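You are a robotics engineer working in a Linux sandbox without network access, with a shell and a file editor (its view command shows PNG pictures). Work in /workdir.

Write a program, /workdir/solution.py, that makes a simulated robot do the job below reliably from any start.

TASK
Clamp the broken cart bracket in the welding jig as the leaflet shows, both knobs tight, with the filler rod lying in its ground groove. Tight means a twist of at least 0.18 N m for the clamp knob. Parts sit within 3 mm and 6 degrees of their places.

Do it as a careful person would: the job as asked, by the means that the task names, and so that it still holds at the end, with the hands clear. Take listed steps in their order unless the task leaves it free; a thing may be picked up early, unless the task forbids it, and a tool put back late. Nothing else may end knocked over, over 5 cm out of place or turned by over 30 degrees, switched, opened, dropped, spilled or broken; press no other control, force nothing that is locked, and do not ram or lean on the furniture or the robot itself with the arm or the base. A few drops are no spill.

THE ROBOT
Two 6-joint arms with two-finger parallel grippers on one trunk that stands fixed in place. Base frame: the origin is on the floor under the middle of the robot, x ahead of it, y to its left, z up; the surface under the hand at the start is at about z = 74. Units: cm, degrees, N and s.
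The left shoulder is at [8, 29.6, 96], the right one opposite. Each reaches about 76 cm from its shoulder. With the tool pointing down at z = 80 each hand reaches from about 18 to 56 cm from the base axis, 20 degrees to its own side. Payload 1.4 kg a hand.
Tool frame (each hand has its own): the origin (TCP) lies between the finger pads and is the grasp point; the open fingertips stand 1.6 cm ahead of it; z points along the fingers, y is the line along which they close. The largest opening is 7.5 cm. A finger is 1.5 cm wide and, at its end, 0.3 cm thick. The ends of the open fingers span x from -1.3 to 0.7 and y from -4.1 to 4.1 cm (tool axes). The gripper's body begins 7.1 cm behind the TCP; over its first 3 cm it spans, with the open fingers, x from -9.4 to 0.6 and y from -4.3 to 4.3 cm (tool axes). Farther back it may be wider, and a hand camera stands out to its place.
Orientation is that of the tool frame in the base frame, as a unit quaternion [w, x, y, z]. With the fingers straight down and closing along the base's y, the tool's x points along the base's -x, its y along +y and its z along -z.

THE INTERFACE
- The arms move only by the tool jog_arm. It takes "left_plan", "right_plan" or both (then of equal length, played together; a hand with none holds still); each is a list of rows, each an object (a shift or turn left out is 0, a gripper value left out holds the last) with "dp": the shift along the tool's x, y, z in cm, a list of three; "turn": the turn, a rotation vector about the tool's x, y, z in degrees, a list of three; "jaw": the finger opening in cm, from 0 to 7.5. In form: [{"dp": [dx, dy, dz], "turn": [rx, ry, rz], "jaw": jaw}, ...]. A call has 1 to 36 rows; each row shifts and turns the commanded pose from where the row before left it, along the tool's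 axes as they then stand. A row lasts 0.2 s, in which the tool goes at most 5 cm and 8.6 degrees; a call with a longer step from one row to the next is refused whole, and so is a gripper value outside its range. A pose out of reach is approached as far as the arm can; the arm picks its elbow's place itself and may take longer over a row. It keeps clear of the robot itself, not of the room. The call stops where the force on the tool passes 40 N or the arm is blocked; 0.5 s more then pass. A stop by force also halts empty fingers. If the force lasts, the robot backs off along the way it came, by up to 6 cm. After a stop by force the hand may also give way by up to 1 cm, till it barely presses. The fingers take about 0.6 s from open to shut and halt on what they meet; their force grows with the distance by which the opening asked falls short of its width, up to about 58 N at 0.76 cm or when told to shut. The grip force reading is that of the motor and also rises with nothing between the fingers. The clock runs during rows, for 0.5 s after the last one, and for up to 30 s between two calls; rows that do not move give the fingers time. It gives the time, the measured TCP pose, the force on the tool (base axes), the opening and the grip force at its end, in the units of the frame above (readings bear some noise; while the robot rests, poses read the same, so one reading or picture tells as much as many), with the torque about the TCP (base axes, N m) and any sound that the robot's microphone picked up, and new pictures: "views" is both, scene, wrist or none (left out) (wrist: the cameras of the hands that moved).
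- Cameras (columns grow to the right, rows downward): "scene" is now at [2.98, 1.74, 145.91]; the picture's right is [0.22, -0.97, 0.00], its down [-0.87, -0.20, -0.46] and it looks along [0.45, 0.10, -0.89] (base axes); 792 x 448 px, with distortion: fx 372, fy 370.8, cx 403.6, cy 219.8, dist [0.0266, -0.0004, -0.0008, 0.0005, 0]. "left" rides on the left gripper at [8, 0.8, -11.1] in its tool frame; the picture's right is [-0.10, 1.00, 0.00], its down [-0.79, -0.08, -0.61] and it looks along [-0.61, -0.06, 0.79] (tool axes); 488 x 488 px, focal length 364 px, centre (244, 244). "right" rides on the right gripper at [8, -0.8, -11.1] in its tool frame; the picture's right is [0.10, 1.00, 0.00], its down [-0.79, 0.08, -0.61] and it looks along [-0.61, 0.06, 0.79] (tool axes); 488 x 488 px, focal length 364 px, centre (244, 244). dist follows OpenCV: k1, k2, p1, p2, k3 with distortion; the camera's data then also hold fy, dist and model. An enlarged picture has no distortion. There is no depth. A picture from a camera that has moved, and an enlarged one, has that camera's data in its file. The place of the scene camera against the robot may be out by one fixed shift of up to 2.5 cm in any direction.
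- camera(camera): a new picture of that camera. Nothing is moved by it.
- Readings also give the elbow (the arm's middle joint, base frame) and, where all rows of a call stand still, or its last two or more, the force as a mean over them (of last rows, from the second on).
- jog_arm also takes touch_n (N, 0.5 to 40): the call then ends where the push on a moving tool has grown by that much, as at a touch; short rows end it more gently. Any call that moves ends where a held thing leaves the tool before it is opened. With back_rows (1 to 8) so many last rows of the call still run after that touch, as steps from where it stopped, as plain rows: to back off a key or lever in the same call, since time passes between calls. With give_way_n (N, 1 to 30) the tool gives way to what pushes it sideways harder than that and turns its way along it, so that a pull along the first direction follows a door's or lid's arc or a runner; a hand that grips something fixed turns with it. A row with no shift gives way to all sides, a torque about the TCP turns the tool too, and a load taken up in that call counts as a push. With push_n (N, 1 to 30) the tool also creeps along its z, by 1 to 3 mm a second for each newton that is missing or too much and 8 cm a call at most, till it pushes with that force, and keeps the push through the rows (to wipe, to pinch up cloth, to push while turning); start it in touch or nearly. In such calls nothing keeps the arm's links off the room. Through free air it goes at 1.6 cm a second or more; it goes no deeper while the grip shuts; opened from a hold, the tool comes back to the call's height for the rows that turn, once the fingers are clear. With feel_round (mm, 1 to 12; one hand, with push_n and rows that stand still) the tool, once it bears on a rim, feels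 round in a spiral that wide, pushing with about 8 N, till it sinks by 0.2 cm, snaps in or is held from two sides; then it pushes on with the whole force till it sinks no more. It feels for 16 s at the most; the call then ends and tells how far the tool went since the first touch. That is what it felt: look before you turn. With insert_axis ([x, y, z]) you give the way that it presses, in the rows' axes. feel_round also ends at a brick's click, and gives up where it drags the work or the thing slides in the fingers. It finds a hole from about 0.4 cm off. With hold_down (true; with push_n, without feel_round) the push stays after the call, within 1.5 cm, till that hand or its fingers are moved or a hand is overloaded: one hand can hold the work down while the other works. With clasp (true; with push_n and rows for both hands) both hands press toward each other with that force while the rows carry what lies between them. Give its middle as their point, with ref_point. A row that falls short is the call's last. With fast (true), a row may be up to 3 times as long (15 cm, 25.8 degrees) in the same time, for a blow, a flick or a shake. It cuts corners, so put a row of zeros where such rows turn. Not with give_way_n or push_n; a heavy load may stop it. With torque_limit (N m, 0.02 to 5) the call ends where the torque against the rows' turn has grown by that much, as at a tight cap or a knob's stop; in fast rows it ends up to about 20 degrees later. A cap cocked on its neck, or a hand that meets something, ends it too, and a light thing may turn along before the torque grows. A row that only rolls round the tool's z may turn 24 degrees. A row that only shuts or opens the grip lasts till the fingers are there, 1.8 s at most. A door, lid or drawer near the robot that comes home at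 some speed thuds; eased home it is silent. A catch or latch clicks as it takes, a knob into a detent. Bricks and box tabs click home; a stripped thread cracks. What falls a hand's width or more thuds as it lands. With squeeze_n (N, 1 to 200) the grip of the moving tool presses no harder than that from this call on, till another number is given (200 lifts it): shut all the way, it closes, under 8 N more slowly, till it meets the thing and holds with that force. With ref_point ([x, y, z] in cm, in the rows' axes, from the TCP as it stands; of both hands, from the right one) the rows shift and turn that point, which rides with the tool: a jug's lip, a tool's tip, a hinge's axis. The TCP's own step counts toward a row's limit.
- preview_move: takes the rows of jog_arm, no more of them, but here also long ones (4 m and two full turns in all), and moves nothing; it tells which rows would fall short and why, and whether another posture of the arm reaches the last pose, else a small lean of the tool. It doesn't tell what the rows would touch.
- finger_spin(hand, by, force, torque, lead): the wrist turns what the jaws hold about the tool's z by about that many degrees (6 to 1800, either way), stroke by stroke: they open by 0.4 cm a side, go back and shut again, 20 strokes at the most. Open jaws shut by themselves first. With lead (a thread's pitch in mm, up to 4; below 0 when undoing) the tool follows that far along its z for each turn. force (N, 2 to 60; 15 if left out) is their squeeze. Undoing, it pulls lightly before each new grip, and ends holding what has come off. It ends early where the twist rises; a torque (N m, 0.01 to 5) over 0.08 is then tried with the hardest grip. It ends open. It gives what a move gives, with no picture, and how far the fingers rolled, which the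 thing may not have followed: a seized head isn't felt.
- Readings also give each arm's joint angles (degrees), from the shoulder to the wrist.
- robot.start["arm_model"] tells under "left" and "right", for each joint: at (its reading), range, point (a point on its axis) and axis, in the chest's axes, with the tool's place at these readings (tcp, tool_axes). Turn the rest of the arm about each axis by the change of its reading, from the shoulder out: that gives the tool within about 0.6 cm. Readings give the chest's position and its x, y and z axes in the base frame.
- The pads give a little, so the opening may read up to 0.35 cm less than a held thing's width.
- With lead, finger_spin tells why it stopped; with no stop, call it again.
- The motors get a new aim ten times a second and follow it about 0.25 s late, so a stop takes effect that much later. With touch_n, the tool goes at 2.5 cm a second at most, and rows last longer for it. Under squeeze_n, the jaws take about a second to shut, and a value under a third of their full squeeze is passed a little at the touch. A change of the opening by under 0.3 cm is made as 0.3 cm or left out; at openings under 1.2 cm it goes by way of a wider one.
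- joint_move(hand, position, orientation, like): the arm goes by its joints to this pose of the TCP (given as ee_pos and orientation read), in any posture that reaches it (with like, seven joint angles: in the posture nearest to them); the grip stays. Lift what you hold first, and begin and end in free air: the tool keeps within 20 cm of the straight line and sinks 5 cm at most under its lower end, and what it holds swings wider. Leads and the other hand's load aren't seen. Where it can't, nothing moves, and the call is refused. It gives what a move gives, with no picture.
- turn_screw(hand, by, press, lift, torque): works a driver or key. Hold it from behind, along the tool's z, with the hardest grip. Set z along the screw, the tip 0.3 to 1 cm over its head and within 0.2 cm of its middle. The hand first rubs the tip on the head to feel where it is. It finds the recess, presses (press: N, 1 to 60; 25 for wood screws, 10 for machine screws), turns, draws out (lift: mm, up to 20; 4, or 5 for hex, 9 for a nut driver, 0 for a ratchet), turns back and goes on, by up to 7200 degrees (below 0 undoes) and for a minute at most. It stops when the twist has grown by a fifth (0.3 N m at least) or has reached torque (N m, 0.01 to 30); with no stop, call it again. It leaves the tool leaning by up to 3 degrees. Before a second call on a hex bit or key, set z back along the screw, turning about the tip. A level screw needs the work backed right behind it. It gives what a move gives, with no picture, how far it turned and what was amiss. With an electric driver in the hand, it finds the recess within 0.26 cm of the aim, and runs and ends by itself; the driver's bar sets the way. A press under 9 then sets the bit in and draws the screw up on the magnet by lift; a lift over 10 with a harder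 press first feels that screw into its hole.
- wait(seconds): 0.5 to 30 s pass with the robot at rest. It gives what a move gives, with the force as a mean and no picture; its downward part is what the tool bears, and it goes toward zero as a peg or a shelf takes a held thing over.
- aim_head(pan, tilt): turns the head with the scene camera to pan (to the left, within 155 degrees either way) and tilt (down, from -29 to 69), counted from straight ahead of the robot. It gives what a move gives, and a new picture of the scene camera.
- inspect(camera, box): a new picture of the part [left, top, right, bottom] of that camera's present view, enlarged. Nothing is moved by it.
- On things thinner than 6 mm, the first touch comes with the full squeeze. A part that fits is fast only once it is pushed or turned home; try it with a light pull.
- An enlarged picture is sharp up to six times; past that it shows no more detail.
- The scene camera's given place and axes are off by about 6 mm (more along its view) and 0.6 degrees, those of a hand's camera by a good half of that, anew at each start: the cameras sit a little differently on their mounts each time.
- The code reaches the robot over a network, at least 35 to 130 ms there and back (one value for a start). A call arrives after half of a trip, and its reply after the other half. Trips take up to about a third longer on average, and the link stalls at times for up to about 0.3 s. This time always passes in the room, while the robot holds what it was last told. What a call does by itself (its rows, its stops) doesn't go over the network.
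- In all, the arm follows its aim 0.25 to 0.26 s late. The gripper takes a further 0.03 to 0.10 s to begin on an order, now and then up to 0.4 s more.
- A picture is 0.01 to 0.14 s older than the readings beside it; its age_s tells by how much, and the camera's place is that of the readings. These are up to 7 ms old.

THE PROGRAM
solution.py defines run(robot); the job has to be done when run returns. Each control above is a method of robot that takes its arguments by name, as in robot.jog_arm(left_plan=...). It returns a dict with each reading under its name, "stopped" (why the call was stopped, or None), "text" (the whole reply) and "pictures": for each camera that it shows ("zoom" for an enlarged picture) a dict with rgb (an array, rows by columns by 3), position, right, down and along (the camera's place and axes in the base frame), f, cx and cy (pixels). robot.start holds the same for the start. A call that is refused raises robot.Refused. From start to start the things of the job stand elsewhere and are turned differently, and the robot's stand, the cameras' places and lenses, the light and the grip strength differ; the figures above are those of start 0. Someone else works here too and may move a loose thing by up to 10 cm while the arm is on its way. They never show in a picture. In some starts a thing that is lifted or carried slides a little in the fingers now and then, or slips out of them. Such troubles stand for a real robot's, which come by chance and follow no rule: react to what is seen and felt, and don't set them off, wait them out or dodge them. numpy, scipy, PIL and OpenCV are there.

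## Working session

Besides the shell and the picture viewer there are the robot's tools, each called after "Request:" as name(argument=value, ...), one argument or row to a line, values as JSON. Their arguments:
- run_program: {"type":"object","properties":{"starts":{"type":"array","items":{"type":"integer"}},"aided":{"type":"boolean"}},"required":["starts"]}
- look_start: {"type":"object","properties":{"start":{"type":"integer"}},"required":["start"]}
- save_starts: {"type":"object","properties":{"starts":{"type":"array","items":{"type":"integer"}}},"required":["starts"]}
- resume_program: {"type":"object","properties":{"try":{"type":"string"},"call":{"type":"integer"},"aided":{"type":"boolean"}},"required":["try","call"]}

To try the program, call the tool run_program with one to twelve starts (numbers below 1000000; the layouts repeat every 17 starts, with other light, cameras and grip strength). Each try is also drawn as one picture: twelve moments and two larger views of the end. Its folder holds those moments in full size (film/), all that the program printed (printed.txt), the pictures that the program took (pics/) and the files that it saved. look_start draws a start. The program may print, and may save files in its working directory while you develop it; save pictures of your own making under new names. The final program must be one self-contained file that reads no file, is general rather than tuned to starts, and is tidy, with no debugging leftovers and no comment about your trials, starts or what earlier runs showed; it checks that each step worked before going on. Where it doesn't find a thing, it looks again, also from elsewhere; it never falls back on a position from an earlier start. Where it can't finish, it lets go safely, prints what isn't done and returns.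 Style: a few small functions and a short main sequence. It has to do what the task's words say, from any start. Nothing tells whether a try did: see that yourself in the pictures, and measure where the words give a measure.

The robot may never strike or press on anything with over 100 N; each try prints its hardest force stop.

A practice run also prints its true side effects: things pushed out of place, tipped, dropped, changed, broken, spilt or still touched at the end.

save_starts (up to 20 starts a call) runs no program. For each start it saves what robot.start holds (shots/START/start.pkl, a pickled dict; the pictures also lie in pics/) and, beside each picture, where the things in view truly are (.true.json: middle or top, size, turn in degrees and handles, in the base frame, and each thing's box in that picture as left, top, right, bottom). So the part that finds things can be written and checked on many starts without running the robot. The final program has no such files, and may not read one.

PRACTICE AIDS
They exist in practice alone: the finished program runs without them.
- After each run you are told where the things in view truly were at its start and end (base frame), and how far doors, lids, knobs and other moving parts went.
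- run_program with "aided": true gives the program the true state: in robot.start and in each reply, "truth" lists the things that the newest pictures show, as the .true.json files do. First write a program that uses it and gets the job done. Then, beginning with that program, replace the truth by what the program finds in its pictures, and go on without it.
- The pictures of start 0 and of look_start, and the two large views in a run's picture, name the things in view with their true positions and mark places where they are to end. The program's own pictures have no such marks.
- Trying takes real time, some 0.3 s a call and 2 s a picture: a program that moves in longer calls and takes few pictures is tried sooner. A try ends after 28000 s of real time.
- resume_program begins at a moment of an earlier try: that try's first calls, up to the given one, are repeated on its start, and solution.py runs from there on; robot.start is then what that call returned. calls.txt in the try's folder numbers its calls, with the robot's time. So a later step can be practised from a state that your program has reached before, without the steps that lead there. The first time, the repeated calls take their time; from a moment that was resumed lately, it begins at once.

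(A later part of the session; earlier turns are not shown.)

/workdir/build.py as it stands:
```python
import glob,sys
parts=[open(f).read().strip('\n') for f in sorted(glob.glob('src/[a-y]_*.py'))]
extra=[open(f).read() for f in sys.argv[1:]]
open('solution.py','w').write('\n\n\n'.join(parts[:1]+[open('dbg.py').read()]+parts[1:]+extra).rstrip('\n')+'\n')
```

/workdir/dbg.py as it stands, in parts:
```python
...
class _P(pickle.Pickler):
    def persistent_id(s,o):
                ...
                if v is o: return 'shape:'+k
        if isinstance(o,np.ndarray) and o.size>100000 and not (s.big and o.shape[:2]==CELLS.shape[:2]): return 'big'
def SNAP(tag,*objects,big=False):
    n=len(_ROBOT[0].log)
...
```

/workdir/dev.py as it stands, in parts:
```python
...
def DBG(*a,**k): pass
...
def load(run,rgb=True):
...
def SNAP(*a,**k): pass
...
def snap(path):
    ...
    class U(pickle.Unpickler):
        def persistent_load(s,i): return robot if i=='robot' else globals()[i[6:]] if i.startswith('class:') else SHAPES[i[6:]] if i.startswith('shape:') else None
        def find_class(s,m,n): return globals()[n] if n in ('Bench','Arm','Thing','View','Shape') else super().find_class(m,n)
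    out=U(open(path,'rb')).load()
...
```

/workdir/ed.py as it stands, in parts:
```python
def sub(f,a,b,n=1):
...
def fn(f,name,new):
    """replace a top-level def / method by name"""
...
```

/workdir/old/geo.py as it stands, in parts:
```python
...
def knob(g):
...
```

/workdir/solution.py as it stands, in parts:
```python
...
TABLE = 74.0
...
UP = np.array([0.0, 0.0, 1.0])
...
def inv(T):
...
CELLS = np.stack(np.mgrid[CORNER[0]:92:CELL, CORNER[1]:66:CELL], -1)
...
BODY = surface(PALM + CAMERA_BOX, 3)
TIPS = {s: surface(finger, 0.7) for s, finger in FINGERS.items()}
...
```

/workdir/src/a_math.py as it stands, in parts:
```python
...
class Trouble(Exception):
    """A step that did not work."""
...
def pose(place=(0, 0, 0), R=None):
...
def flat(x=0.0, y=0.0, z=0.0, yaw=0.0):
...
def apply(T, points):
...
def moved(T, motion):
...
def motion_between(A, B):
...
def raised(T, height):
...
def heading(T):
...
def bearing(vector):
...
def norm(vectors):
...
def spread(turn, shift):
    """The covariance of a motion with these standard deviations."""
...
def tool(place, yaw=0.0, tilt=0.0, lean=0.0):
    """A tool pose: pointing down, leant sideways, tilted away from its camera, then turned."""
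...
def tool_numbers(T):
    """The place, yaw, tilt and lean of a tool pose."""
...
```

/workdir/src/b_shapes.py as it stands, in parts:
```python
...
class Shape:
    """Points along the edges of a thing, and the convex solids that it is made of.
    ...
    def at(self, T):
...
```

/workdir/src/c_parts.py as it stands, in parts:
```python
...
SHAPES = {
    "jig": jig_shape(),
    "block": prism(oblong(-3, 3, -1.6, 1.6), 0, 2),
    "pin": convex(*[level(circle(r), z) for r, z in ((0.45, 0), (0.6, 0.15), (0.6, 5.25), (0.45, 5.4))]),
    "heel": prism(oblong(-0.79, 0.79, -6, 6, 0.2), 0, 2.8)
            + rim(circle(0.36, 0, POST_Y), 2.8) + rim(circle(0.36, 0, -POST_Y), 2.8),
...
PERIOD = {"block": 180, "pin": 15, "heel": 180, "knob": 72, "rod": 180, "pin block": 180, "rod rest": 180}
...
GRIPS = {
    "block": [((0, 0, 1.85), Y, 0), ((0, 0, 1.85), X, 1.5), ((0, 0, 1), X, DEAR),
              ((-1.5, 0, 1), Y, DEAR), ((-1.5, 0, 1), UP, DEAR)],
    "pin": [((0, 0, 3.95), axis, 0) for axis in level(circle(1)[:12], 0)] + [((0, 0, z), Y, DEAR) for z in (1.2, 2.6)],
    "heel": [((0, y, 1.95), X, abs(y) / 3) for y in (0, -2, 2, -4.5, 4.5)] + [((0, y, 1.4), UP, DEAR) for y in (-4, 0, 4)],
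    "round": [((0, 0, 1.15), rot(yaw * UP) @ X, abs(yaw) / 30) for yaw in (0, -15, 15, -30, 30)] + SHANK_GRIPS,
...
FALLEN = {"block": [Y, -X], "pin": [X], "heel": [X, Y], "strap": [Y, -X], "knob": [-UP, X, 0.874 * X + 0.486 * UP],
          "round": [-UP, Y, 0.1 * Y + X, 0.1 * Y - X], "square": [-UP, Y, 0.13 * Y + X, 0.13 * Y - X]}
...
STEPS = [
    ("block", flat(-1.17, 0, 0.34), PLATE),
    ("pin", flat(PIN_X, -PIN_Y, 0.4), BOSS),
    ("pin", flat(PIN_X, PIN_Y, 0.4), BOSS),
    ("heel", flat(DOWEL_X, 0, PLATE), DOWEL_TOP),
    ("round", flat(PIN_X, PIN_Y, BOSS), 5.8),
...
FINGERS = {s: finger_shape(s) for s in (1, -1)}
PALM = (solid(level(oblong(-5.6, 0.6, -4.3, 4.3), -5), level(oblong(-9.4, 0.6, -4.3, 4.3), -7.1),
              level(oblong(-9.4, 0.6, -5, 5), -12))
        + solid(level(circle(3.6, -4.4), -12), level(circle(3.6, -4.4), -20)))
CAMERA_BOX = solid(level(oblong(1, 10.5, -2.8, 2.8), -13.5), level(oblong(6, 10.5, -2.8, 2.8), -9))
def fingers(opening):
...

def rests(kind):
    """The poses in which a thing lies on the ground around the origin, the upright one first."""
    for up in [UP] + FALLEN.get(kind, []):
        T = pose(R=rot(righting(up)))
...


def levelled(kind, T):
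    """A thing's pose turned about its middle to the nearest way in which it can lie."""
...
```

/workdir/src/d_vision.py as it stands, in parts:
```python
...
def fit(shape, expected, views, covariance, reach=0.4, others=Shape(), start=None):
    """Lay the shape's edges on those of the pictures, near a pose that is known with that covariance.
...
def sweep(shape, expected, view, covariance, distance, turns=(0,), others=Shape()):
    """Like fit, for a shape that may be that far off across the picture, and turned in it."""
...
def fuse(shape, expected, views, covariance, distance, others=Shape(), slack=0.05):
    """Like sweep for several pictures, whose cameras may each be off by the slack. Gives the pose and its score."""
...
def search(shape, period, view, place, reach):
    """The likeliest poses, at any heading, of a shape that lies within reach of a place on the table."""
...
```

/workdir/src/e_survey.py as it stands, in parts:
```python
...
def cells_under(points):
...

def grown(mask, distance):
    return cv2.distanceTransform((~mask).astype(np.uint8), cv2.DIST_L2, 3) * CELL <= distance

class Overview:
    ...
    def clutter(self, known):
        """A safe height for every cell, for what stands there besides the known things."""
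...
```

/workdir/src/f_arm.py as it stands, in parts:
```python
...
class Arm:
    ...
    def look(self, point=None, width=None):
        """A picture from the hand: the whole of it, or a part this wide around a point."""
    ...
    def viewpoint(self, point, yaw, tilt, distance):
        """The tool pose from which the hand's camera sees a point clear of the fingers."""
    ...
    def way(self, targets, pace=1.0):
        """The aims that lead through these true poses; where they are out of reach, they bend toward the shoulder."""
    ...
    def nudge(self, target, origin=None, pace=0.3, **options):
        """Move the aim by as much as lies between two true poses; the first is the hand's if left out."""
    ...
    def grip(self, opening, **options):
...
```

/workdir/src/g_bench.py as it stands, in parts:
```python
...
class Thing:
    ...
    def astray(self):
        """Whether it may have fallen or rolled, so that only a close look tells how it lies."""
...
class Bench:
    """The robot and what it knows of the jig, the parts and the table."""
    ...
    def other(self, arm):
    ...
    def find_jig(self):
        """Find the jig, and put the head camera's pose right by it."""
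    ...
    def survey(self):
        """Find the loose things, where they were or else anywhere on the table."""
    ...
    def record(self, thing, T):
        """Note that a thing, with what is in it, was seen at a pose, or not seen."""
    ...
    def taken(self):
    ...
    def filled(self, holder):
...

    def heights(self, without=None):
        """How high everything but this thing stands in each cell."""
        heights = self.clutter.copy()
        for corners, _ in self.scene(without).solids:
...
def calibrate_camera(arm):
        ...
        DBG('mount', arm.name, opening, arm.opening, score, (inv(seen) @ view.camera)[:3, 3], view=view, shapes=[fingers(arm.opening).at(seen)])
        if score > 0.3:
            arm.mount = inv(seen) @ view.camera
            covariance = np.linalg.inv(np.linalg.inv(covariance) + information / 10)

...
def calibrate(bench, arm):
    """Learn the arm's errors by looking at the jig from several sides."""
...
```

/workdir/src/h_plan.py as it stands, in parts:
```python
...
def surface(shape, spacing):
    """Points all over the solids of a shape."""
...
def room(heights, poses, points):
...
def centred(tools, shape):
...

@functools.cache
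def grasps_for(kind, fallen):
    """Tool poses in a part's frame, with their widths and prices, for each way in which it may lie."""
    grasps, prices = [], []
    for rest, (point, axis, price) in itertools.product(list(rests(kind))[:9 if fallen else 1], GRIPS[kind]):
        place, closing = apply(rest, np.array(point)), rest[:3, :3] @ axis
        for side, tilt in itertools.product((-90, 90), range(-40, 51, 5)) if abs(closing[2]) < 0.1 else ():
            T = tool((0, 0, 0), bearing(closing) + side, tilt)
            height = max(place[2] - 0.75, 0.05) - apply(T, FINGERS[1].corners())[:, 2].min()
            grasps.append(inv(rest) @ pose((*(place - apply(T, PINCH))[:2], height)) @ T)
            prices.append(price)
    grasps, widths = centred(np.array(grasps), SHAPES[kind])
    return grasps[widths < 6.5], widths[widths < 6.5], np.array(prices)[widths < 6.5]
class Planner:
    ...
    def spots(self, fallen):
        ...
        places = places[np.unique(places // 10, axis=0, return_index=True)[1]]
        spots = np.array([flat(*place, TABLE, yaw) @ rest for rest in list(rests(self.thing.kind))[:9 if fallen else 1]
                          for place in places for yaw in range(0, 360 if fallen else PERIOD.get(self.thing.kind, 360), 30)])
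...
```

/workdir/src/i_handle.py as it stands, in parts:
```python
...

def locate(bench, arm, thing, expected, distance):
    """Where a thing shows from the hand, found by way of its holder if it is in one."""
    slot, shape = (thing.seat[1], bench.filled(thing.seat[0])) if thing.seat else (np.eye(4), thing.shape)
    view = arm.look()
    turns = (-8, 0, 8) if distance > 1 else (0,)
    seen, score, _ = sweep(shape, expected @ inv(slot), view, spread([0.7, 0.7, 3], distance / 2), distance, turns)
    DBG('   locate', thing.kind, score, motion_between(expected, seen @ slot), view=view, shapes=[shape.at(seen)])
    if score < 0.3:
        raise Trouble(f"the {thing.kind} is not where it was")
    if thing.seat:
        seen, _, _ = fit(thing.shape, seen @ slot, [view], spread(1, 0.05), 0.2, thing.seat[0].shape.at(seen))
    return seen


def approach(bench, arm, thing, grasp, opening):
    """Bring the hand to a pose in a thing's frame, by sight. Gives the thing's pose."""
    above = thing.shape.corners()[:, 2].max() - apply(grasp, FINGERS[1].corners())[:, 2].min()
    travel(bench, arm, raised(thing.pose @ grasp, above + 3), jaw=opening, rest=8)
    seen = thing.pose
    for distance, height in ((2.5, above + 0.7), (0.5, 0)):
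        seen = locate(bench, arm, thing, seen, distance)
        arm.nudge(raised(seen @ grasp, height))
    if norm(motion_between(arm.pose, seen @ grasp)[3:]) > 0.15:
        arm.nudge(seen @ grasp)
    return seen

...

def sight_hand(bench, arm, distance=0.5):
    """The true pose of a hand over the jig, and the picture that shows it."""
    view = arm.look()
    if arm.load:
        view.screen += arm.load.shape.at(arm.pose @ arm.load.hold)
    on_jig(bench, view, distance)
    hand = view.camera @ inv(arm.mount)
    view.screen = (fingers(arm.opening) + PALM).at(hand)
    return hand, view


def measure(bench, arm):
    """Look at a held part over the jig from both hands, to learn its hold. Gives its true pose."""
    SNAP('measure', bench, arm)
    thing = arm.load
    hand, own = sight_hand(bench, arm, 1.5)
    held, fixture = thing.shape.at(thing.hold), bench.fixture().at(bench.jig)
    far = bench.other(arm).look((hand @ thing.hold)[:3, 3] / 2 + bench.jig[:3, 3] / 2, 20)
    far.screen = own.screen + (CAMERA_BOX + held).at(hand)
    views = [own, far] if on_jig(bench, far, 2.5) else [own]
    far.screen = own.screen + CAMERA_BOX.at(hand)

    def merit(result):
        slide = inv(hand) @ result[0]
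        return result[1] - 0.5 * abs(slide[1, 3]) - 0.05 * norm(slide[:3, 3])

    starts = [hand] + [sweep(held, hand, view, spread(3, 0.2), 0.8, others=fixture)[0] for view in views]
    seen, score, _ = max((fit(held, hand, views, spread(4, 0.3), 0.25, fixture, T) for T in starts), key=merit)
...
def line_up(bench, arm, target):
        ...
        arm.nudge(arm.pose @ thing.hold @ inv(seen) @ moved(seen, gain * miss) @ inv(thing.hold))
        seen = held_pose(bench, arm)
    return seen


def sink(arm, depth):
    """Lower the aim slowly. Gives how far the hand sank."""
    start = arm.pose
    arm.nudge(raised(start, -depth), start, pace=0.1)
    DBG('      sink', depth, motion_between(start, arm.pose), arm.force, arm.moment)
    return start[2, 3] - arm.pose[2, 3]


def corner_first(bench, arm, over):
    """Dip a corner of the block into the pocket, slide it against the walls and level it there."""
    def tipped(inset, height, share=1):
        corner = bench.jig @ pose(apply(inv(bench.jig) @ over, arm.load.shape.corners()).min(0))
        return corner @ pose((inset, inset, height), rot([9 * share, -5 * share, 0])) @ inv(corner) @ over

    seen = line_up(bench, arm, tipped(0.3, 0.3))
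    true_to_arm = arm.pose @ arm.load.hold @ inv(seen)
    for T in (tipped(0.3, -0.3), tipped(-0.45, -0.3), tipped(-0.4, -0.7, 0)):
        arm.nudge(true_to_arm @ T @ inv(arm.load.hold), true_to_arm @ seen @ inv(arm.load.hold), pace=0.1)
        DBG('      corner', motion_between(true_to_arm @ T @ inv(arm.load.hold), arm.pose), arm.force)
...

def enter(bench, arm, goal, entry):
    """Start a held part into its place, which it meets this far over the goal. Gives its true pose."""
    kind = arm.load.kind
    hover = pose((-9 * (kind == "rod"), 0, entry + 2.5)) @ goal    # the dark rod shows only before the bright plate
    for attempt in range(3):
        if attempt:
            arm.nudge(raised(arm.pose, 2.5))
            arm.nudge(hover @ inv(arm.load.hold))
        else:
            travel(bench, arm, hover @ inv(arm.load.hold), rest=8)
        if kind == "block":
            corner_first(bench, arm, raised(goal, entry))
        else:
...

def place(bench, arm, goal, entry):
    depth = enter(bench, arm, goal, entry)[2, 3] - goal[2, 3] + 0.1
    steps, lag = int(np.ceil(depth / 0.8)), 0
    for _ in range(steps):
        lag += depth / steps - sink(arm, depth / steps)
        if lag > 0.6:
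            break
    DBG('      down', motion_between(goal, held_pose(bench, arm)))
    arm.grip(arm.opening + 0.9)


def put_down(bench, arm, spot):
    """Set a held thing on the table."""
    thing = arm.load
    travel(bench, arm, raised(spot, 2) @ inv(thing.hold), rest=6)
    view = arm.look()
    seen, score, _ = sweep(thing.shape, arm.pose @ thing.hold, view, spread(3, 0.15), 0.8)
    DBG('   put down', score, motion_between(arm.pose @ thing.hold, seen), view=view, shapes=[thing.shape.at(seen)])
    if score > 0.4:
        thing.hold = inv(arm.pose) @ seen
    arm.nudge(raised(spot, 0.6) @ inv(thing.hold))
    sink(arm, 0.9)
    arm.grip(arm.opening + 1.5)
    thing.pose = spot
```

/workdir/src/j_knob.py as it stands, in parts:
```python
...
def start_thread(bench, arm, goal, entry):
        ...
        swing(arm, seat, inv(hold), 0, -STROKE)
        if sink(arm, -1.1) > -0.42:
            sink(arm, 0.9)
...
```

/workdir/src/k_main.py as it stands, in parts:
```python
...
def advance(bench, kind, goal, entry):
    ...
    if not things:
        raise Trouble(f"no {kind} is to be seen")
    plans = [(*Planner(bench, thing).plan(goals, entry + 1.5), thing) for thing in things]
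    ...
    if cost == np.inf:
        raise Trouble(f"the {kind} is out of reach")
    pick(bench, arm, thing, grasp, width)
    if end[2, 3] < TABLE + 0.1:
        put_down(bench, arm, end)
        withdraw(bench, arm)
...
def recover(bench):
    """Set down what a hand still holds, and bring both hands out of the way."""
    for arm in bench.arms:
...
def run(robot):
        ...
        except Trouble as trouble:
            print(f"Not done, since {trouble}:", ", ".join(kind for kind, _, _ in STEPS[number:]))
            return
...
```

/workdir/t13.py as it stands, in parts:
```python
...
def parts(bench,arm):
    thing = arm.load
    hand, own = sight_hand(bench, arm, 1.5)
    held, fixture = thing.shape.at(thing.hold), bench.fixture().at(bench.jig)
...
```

```bash
cd /workdir && python3 - <<'EOF'
from ed import *
fn('g','heights','''    def heights(self, without=None):
        """How high everything but this thing stands in each cell."""
        return np.maximum(self.clutter, height_map(self.scene(without)))''')
sub('e','''def grown(mask, distance):''','''def height_map(shape):
    heights = np.full(CELLS.shape[:2], TABLE)
    for corners, _ in shape.solids:
        cells = cells_under(corners)
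        heights[cells] = np.maximum(heights[cells], corners[:, 2].max())
    return heights


def grown(mask, distance):''')
fn('i','approach','''def approach(bench, arm, thing, grasp, opening):
    """Bring the hand to a pose in a thing's frame, by sight. Gives the thing's pose."""
    seen = thing.pose
    above = apply(seen, thing.shape.corners())[:, 2].max() - apply(seen @ grasp, FINGERS[1].corners())[:, 2].min()
    travel(bench, arm, raised(seen @ grasp, above + 3), jaw=opening, rest=8)
    for distance, height in ((2.5, above + 0.7), (0.5, 0)):
        seen = locate(bench, arm, thing, seen, distance)
        arm.nudge(raised(seen @ grasp, height))
    if norm(motion_between(arm.pose, seen @ grasp)[3:]) > 0.15:
        arm.nudge(seen @ grasp)
    return seen''')
fn('i','locate','''def locate(bench, arm, thing, expected, distance):
    """Where a thing shows from the hand, found by way of its holder if it is in one."""
    slot, shape = (thing.seat[1], bench.filled(thing.seat[0])) if thing.seat else (np.eye(4), thing.shape)
    view, turns = arm.look(), (-8, 0, 8) if distance > 1 else (0,)
    others = Shape() if thing.seat else bench.scene(thing).at(expected @ inv(thing.pose))
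    seen, score, _ = sweep(shape, expected @ inv(slot), view, spread([0.7, 0.7, 3], distance / 2), distance, turns, others)
    DBG('   locate', thing.kind, score, motion_between(expected, seen @ slot), view=view, shapes=[shape.at(seen)])
    if score < 0.3:
        raise Trouble(f"the {thing.kind} is not where it was")
    if thing.seat:
        seen, _, _ = fit(thing.shape, seen @ slot, [view], spread(1, 0.05), 0.2, thing.seat[0].shape.at(seen))
    return seen''')
fn('i','pick','''def pick(bench, move):
    arm, thing = move.arm, move.thing
    seen = approach(bench, arm, thing, move.start, move.opening)
    off = motion_between(np.eye(4), inv(arm.pose) @ seen @ move.start)
    thing.hold = moved(np.eye(4), off * (0, 1, 0, 1, 0, 1)) @ inv(move.grasp)
    arm.grip(0)
    DBG('   gripped', arm.opening, move.width, move.span, off, arm.force)
    if not max(move.width - 0.55, 0.2) < arm.opening < max(move.span, move.width) + 0.35:
        arm.grip(move.opening)
        raise Trouble(f"the fingers missed the {thing.kind}")
    arm.load, thing.seat = thing, None
    arm.nudge(raised(arm.pose, 3))''')
fn('i','sight_hand','''def sight_hand(bench, arm, distance=0.5):
    """The true pose of a hand over the jig, and the picture that shows it."""
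    view = arm.look()
    if arm.load:
        view.screen += arm.load.shape.at(arm.pose @ arm.load.hold)
    if not (on_jig(bench, view, distance) or on_jig(bench, view, 3)):
        raise Trouble("the hand does not see the jig")
    hand = view.camera @ inv(arm.mount)
    view.screen = (fingers(arm.opening) + PALM).at(hand)
    return hand, view''')
fn('i','measure','''def measure(bench, arm):
    """Look at a held part over the jig from both hands, to learn its hold. Gives its true pose."""
    SNAP('measure', bench, arm)
    thing = arm.load
    hand, own = sight_hand(bench, arm, 1.5)
    expected, fixture = hand @ thing.hold, bench.fixture().at(bench.jig)
    far = bench.other(arm).look(expected[:3, 3] / 2 + bench.jig[:3, 3] / 2, 20)
    far.screen = own.screen + CAMERA_BOX.at(hand) + thing.shape.at(expected)
    views = [own, far] if on_jig(bench, far, 2.5) else [own]
    far.screen = own.screen + CAMERA_BOX.at(hand)
    seen, score = fuse(thing.shape, expected, views, spread(2.5, 0.35), 0.9, fixture)
    DBG('   measure', score, 'slid', motion_between(thing.hold, inv(hand) @ seen), 'hand', motion_between(arm.pose, hand), views=views, shapes=[fixture, thing.shape.at(seen)])
    if score < 0.4:
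        raise Trouble(f"the {thing.kind} is not seen in the hand")
    thing.hold = inv(hand) @ seen
    return seen''')
fn('i','sink','''def sink(arm, depth):
    """Lower the aim slowly. Gives by how much the hand stayed behind."""
    start = arm.pose
    if not arm.nudge(raised(start, -depth), start, pace=0.1):
        return np.inf
    DBG('      sink', depth, motion_between(start, arm.pose), arm.force, arm.moment)
    return depth - start[2, 3] + arm.pose[2, 3]


def lower(arm, depth):
    """Sink in small steps, by that much or till the held part bears on something; then ease off."""
    steps, lag = max(int(np.ceil(depth / 0.6)), 1), 0
    for _ in range(steps):
        lag += sink(arm, depth / steps)
        if lag > 0.55:
            break
    if 0.4 < lag < np.inf:
        sink(arm, 0.2 - lag)''')
fn('i','enter','''def enter(bench, arm, goal, entry):
    """Start a held part into its place, which it meets this far over the goal. Gives how far is left."""
    kind = arm.load.kind
    hover = pose((-9 * (kind == "rod"), 0, entry + 2.5)) @ goal    # the dark rod shows only before the bright plate
    travel(bench, arm, hover @ inv(arm.load.hold), rest=8)
    if kind == "block":
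        corner_first(bench, arm, raised(goal, entry))
    else:
        seen = line_up(bench, arm, raised(goal, entry + 0.4))
        sink(arm, seen[2, 3] - goal[2, 3] - max(entry - 0.7, -0.25))
    DBG('      at', motion_between(raised(goal, entry), held_pose(bench, arm)))
    return held_pose(bench, arm)[2, 3] - goal[2, 3]''')
sub('i','''    DBG('      at', motion_between(raised(goal, entry), held_pose(bench, arm)))
    return held_pose(bench, arm)[2, 3] - goal[2, 3]''','''    seen = held_pose(bench, arm)
    DBG('      at', motion_between(raised(goal, entry), seen))
    return seen[2, 3] - goal[2, 3]''')
fn('i','place','''def place(bench, arm, goal, entry):
    """Put a held part into its place, and let go once it is seen to be down."""
    for _ in range(3):
        depth = enter(bench, arm, goal, entry)
        if depth < max(entry - 0.25, 0.3):
            lower(arm, depth + 0.1)
            seen = held_pose(bench, arm)
            DBG('      down', motion_between(goal, seen))
            if seen[2, 3] - goal[2, 3] < 0.65:
                return arm.grip(arm.opening + 0.9)
    raise Trouble(f"the {arm.load.kind} does not go in")''')
fn('i','put_down','''def put_down(bench, arm, spot):
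    """Set a held thing on the table."""
    thing = arm.load
    travel(bench, arm, raised(spot, 2) @ inv(thing.hold), rest=6)
    view = arm.look()
    seen, score = fuse(thing.shape, arm.pose @ thing.hold, [view], spread(2.5, 0.35), 0.9)
    DBG('   put down', score, motion_between(thing.hold, inv(arm.pose) @ seen), view=view, shapes=[thing.shape.at(seen)])
    if score > 0.45:
        thing.hold = inv(arm.pose) @ seen
    spot = levelled(thing.kind, arm.pose @ thing.hold)
    spot = raised(spot, TABLE - apply(spot, thing.shape.corners())[:, 2].min())
    arm.nudge(raised(spot, 0.6) @ inv(thing.hold))
    lower(arm, (arm.pose @ thing.hold)[2, 3] - spot[2, 3] + 0.4)
    arm.grip(arm.opening + 1.5)
    bench.record(thing, spot)''')
sub('j','''        if sink(arm, -1.1) > -0.42:''','''        if sink(arm, -1.1) < -0.68:''')
sub('j','''    if score < 0.3:
        raise Trouble("the knob is not on its stud")
    knob.pose = flat(*knob.pose[:2, 3], seen[2, 3], heading(seen))
''','''    if score > 0.3:
        knob.pose = flat(*knob.pose[:2, 3], seen[2, 3], heading(seen))
''')
EOF
git mv 2>/dev/null; mv src/k_main.py src/l_main.py
cat > src/k_hunt.py <<'EOF'
# ---------------------------------------------------------------- what has fallen or is missing

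def close_views(bench, thing, place):
    """Pictures of a place: from the head, and from two sides from the nearer hand."""
    side = int(place[1] < 0)
    arm, planner, views = bench.arms[side], Planner(bench, thing), [bench.look(place, 20)]
    for turns in ((35, 15, 0), (-35, -15)):
        tools = np.array([arm.viewpoint(place, bearing(place - arm.base) + turn, tilt, 27)
                          for turn in turns for tilt in (15, -5, -25)])
        for T in tools[planner.costs(tools, np.zeros(len(tools)), 1)[side] < 5]:
            if confirmed(arm, T):
                travel(bench, arm, T, jaw=7.5, rest=8)
                views.append(arm.look())
                break
    travel(bench, arm, arm.home)
    return views


def guesses(thing, shape, view, place):
    """Poses that explain a picture, for each way in which the thing may lie and for several heights."""
    eye = view.camera[:3, 3]
    for rest in rests(thing.kind):
        found = [T for _, T in search(shape.at(rest), 360, view, place[:2], 6)]
        for T in found[:1] + [T for T in found if abs(T - found[0]).max() > 0.7][:1]:
            sight = eye - T[:3, 3]
            yield from (pose(sight * height / sight[2]) @ T @ rest for height in (0, 1.5, 3, 4.5))


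def examine(bench, thing, place):
    """The score and the pose of the best match for a thing that lies in any way near a place."""
    shape, scene, views = bench.filled(thing), bench.scene(thing), close_views(bench, thing, place)
    SNAP('examine', bench, thing, place, [(view.camera, view.screen) for view in views], big=True)
    heights, points = height_map(scene), surface(shape, 0.7)
    twins = [t.pose[:3, 3] for t in bench.things if t.seen and t.kind == thing.kind]

    def gap(T):
        return room(heights, T[None], points)[0]

    def possible(T, slack):
        return (gap(T) < slack and apply(T, points)[:, 2].min() > TABLE - slack
                and all(norm(T[:3, 3] - twin) > 1 for twin in twins))

    starts = [T for view in views[:2] for T in guesses(thing, shape, view, place)] + [thing.pose] * (thing.pose is not None)
    results = [fuse(shape, T, views, spread([8, 8, 4], 1), 1.5, scene, 0.15) for T in starts if possible(T, 1.2)]
    T, score = max((result for result in results if possible(result[0], 0.7)), key=lambda result: result[1], default=(None, 0))
    if score:
        DBG('   examined', thing.kind, place, score, T[:3, 3], T[2, :3], gap(T), len(results), views=views, shapes=[shape.at(T)])
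        if norm(motion_between(T, levelled(thing.kind, T))[:3]) < 5:
            T = levelled(thing.kind, T)
        T = raised(T, -gap(T) if gap(T) > -0.7 else 0)
    return score, T


def hunt(bench, thing):
    """Look closely where a thing was last, then at what is new on the table, then at all that is unexplained."""
    last = (bench.jig if thing.pose is None else thing.pose @ pose(thing.shape.middle()))[:2, 3]
    unexplained = ~bench.table.bare & ~grown(bench.taken(), 0.4)
    new, old = (sorted(bench.table.spots(unexplained & cells, 2), key=lambda spot: norm(spot - last))
                for cells in (bench.once_bare, ~bench.once_bare))
    visited, best = [], (0.5, None)
    for place in [last] * (thing.pose is not None) + new + old[:4] + [bench.jig[:2, 3]]:
        if best[0] < 0.6 and all(norm(place - other) > 4 for other in visited):
            visited.append(place)
            best = max(best, examine(bench, thing, np.r_[place, TABLE + 1]), key=lambda result: result[0])
    bench.record(thing, best[1])
    bench.clutter = bench.table.clutter(bench.taken())
EOF
cat > src/l_main.py <<'EOF'
# ---------------------------------------------------------------- the job

def withdraw(bench, arm):
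    arm.nudge(raised(arm.pose, 4))
    travel(bench, arm, arm.home, rest=4)


def in_place(thing, T, goal):
    period = PERIOD.get(thing.kind, 360)
    askew = abs((heading(T) - heading(goal) + period / 2) % period - period / 2) if period > 90 else 0
    return norm(T[:3, 3] - goal[:3, 3]) < 0.3 and T[2, 2] > np.cos(np.radians(5)) and askew < 5


def seated(bench, thing):
    """Whether a part shows in its place, to the head and to the hands."""
    SNAP('seated', bench, thing)
    middle, fixture = bench.jig[:3, 3] + 2 * UP, bench.fixture(thing).at(bench.jig)
    views = [eye.look(middle, 20) for eye in (bench, *bench.arms)]
    views = [view for view in views if on_jig(bench, view, 2.5)]
    seen, score, _ = fit(thing.shape, thing.pose, views, spread(2, 0.3), 0.5, fixture)
    DBG('SEATED', thing.kind, score, motion_between(thing.pose, seen), views=views, shapes=[fixture, thing.shape.at(seen)])
    return score > 0.5 and in_place(thing, seen, thing.pose)


def candidates(bench, kind):
    """The loose parts of a kind that are seen. One that has gone astray comes first."""
    bench.survey()
    things = [thing for thing in bench.things if thing.kind == kind and not thing.placed]
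    for thing in things:
        if thing.astray():
            hunt(bench, thing)
            if thing.seen:
                return [thing]
    for thing in things:
        if not any(thing.seen for thing in things) and not thing.astray():
            hunt(bench, thing.seat[0] if thing.seat else thing)
    if not any(thing.seen for thing in things):
        raise Trouble(f"no {kind} is to be seen")
    return [thing for thing in things if thing.seen]


def advance(bench, kind, goal, entry):
    """Make the best next move for a step of the leaflet. Gives the part once it is in its place."""
    things, goals = candidates(bench, kind), goal_poses(bench, kind, goal)
    SNAP('plan', bench, kind, goal, entry, big=True)
    if kind != "knob" and in_place(things[0], things[0].pose, bench.jig @ goal):
        return things[0]
    entry += TABLE - goals[0][2, 3]
    move = min((Planner(bench, thing).plan(goals, entry + 1.5) for thing in things), key=lambda move: move.cost)
    if move.cost == np.inf:
        things[0].pose, things[0].seen = None, False
        raise Trouble(f"the {kind} is out of reach")
    arm, thing = move.arm, move.thing
    DBG('STEP', kind, arm.name, move.cost, tool_numbers(thing.pose @ move.start), tool_numbers(move.end @ move.grasp), 'twist', norm(motion_between(move.start, move.grasp)[:3]), move.grasp[:3, 3], move.opening)
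    thing.failed.append((arm, move.grasp))
    pick(bench, move)
    if not move.final:
        put_down(bench, arm, move.end)
    elif kind == "knob":
        start_thread(bench, arm, move.end, entry)
        thing.pose = move.end
        tighten(bench, arm, thing, move.grasp)
    else:
        place(bench, arm, move.end, entry)
        thing.pose = bench.jig @ goal
    thing.failed.pop()
    withdraw(bench, arm)
    return thing if move.final and (kind == "knob" or seated(bench, thing)) else None


def recover(bench):
    """Set down what a hand still holds, and bring both hands out of the way."""
    for side, arm in enumerate(bench.arms):
        if arm.load:
            planner, grasp = Planner(bench, arm.load), inv(arm.load.hold)
            spots = planner.spots(True)
            costs = planner.costs(spots @ grasp, np.full(len(spots), arm.opening), 3)[side]
            costs += 5 * (spots[:, 2, 2] < 0.9) + norm(spots[:, :3, 3] - arm.pose[:3, 3]) / 20
            put_down(bench, arm, next(spot for spot in spots[np.argsort(costs)] if confirmed(arm, spot @ grasp)))
        if norm(motion_between(arm.pose, arm.home)[3:]) > 5:
            arm.grip(max(arm.opening, 1.5))
            withdraw(bench, arm)


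def carry_out(bench, kind, goal, entry):
    troubles = []
    for _ in range(14):
        try:
            thing = advance(bench, kind, goal, entry)
            if thing:
                thing.placed, thing.pose = True, flat(*(bench.jig @ goal)[:3, 3], heading(thing.pose))
                return
        except (Trouble, bench.robot.Refused) as trouble:
            DBG('TROUBLE', trouble)
            troubles.append(str(trouble))
            recover(bench)
            if len(troubles) > 4 or troubles.count(troubles[-1]) > 2:
                raise Trouble(troubles[-1])
    raise Trouble(f"the {kind} does not get into its place")


@logged
def run(robot):
    bench = Bench(robot)
    for arm in bench.arms:
        arm.move(arm.home, rest=4)
    bench.find_jig()
    for arm in bench.arms:
        calibrate(bench, arm)
    for number, step in enumerate(STEPS):
        try:
            carry_out(bench, *step)
        except Trouble as trouble:
            print(f"Not done, since {trouble}:", ", ".join(kind for kind, _, _ in STEPS[number:]))
            return
    print("Done.")
EOF
cat > x6.py <<'EOF'
@logged
def run(robot):
    bench = Bench(robot)
    for arm in bench.arms:
        arm.move(arm.home, rest=4)
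    bench.find_jig()
    for arm in bench.arms:
        calibrate(bench, arm)
    bench.survey()
    DBG('seen',[t.kind for t in bench.things if not t.seen])
    SNAP('plan', bench, big=True)
EOF
python3 - <<'EOF'
from ed import *
sub('dbg.py',"        if isinstance(o,np.ndarray) and o.size>100000 and not (s.big and o.shape[:2]==CELLS.shape[:2]): return 'big'","        if isinstance(o,np.ndarray) and o.size>100000 and not (s.big and o.shape[:2]==CELLS.shape[:2]): return 'big'\n        if isinstance(o,list) and o and isinstance(o[0],np.ndarray) and o[0].size>100000: return 'big'")
sub('dev.py',"'View','Shape')","'View','Shape','Overview')")
EOF
python3 build.py x6.py && python3 -c "
from dev import *
for k in GRIPS:
    t=time.time(); g,w,p=grasps_for(k,False); g2,w2,_=grasps_for(k,True); print(k,len(g),len(g2),np.unique(w.round(1)),np.unique(w2.round(1)),round(time.time()-t,1), abs((np.linalg.inv(g))[:,1,3]).max().round(2))
print(len(BODY),len(TIPS[1]))
"
```

```text
block 152 380 [3.2 6. ] [2.  3.2 6. ] 0.1 0.0
pin 532 646 [1.2] [1.2] 0.4 0.0
heel 182 453 [1.6] [1.6 2.8] 0.2 0.0
round 257 677 [2.9 3.9 4.5 4.6 4.7 4.8 4.9 5.  5.1 5.2 5.3 5.5 5.8 6.2] [2.  2.9 3.6 3.8 3.9 4.3 4.4 4.5 4.6 4.7 4.8 4.9 5.  5.1 5.2 5.3 5.4 5.5 5.6 5.8 6.  6.1 6.2] 0.3 0.85
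square 147 499 [2.9 4.8] [2.  2.9 4.4 4.6 4.8] 0.2 0.0
strap 190 420 [2.2] [1.  2.2] 0.2 0.0
knob 228 532 [3.4 3.5] [3.4 3.5] 0.2 0.12
rod 190 190 [0.5] [0.5] 0.1 0.0
115 130
```

```bash
cd /workdir && python3 - <<'EOF'
from ed import *
fn('h','grasps_for','''def grasps_for(kind, fallen):
    """Tool poses in a part's frame, with their widths and prices, for each way in which it may lie."""
    rows = []
    for rest, (point, axis, price) in itertools.product(rests(kind, fallen), GRIPS[kind]):
        closing = rest[:3, :3] @ axis
        if abs(closing[2]) < 0.1:
            grasps = [inv(rest) @ pinching(apply(rest, np.array(point)), bearing(closing) + side, tilt)
                      for side in (-90, 90) for tilt in range(-40, 51, 5)]
            grasps, widths = centred(np.array(grasps), SHAPES[kind])
            rows += [(grasp, width, price) for grasp, width in zip(grasps, widths) if width < widths.min() + 0.1]
    return [np.array(column) for column in zip(*rows)]''')
sub('h','''@functools.cache''','''def pinching(point, yaw, tilt):
    """The tool pose that pinches a point over the ground, with the fingertips a little lower."""
    T = tool((0, 0, 0), yaw, tilt)
    height = max(point[2] - 0.75, 0.05) - apply(T, FINGERS[1].corners())[:, 2].min()
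    return pose((*(point - apply(T, PINCH))[:2], height)) @ T


@functools.cache''')
sub('h','list(rests(self.thing.kind))[:9 if fallen else 1]','rests(self.thing.kind, fallen)')
sub('c','''def rests(kind):
    """The poses in which a thing lies on the ground around the origin, the upright one first."""
    for up in [UP] + FALLEN.get(kind, []):''','''def rests(kind, fallen=True):
    """The poses in which a thing lies on the ground around the origin: upright, or also fallen over."""
    for up in [UP] + FALLEN.get(kind, []) * int(fallen):''')
EOF
python3 build.py x6.py && python3 -c "
from dev import *
for k in GRIPS:
    t=time.time(); g,w,p=grasps_for(k,False); g2,w2,_=grasps_for(k,True); print(k,len(g),len(g2),np.unique(w.round(1)),np.unique(w2.round(1)),round(time.time()-t,1), abs((np.linalg.inv(g))[:,1,3]).max().round(2))
"
```

```text
block 152 380 [3.2 6. ] [2.  3.2 6. ] 0.1 0.0
pin 532 646 [1.2] [1.2] 0.4 0.0
heel 182 453 [1.6] [1.6 2.8] 0.2 0.0
round 222 594 [2.9 4.5 4.6] [2.  2.9 4.5 4.6] 0.1 0.05
square 143 484 [2.9 4.8] [2.  2.9 4.8] 0.1 0.0
strap 190 420 [2.2] [1.  2.2] 0.1 0.0
knob 228 532 [3.4 3.5] [3.4 3.5] 0.1 0.12
rod 190 190 [0.5] [0.5] 0.0 0.0
```

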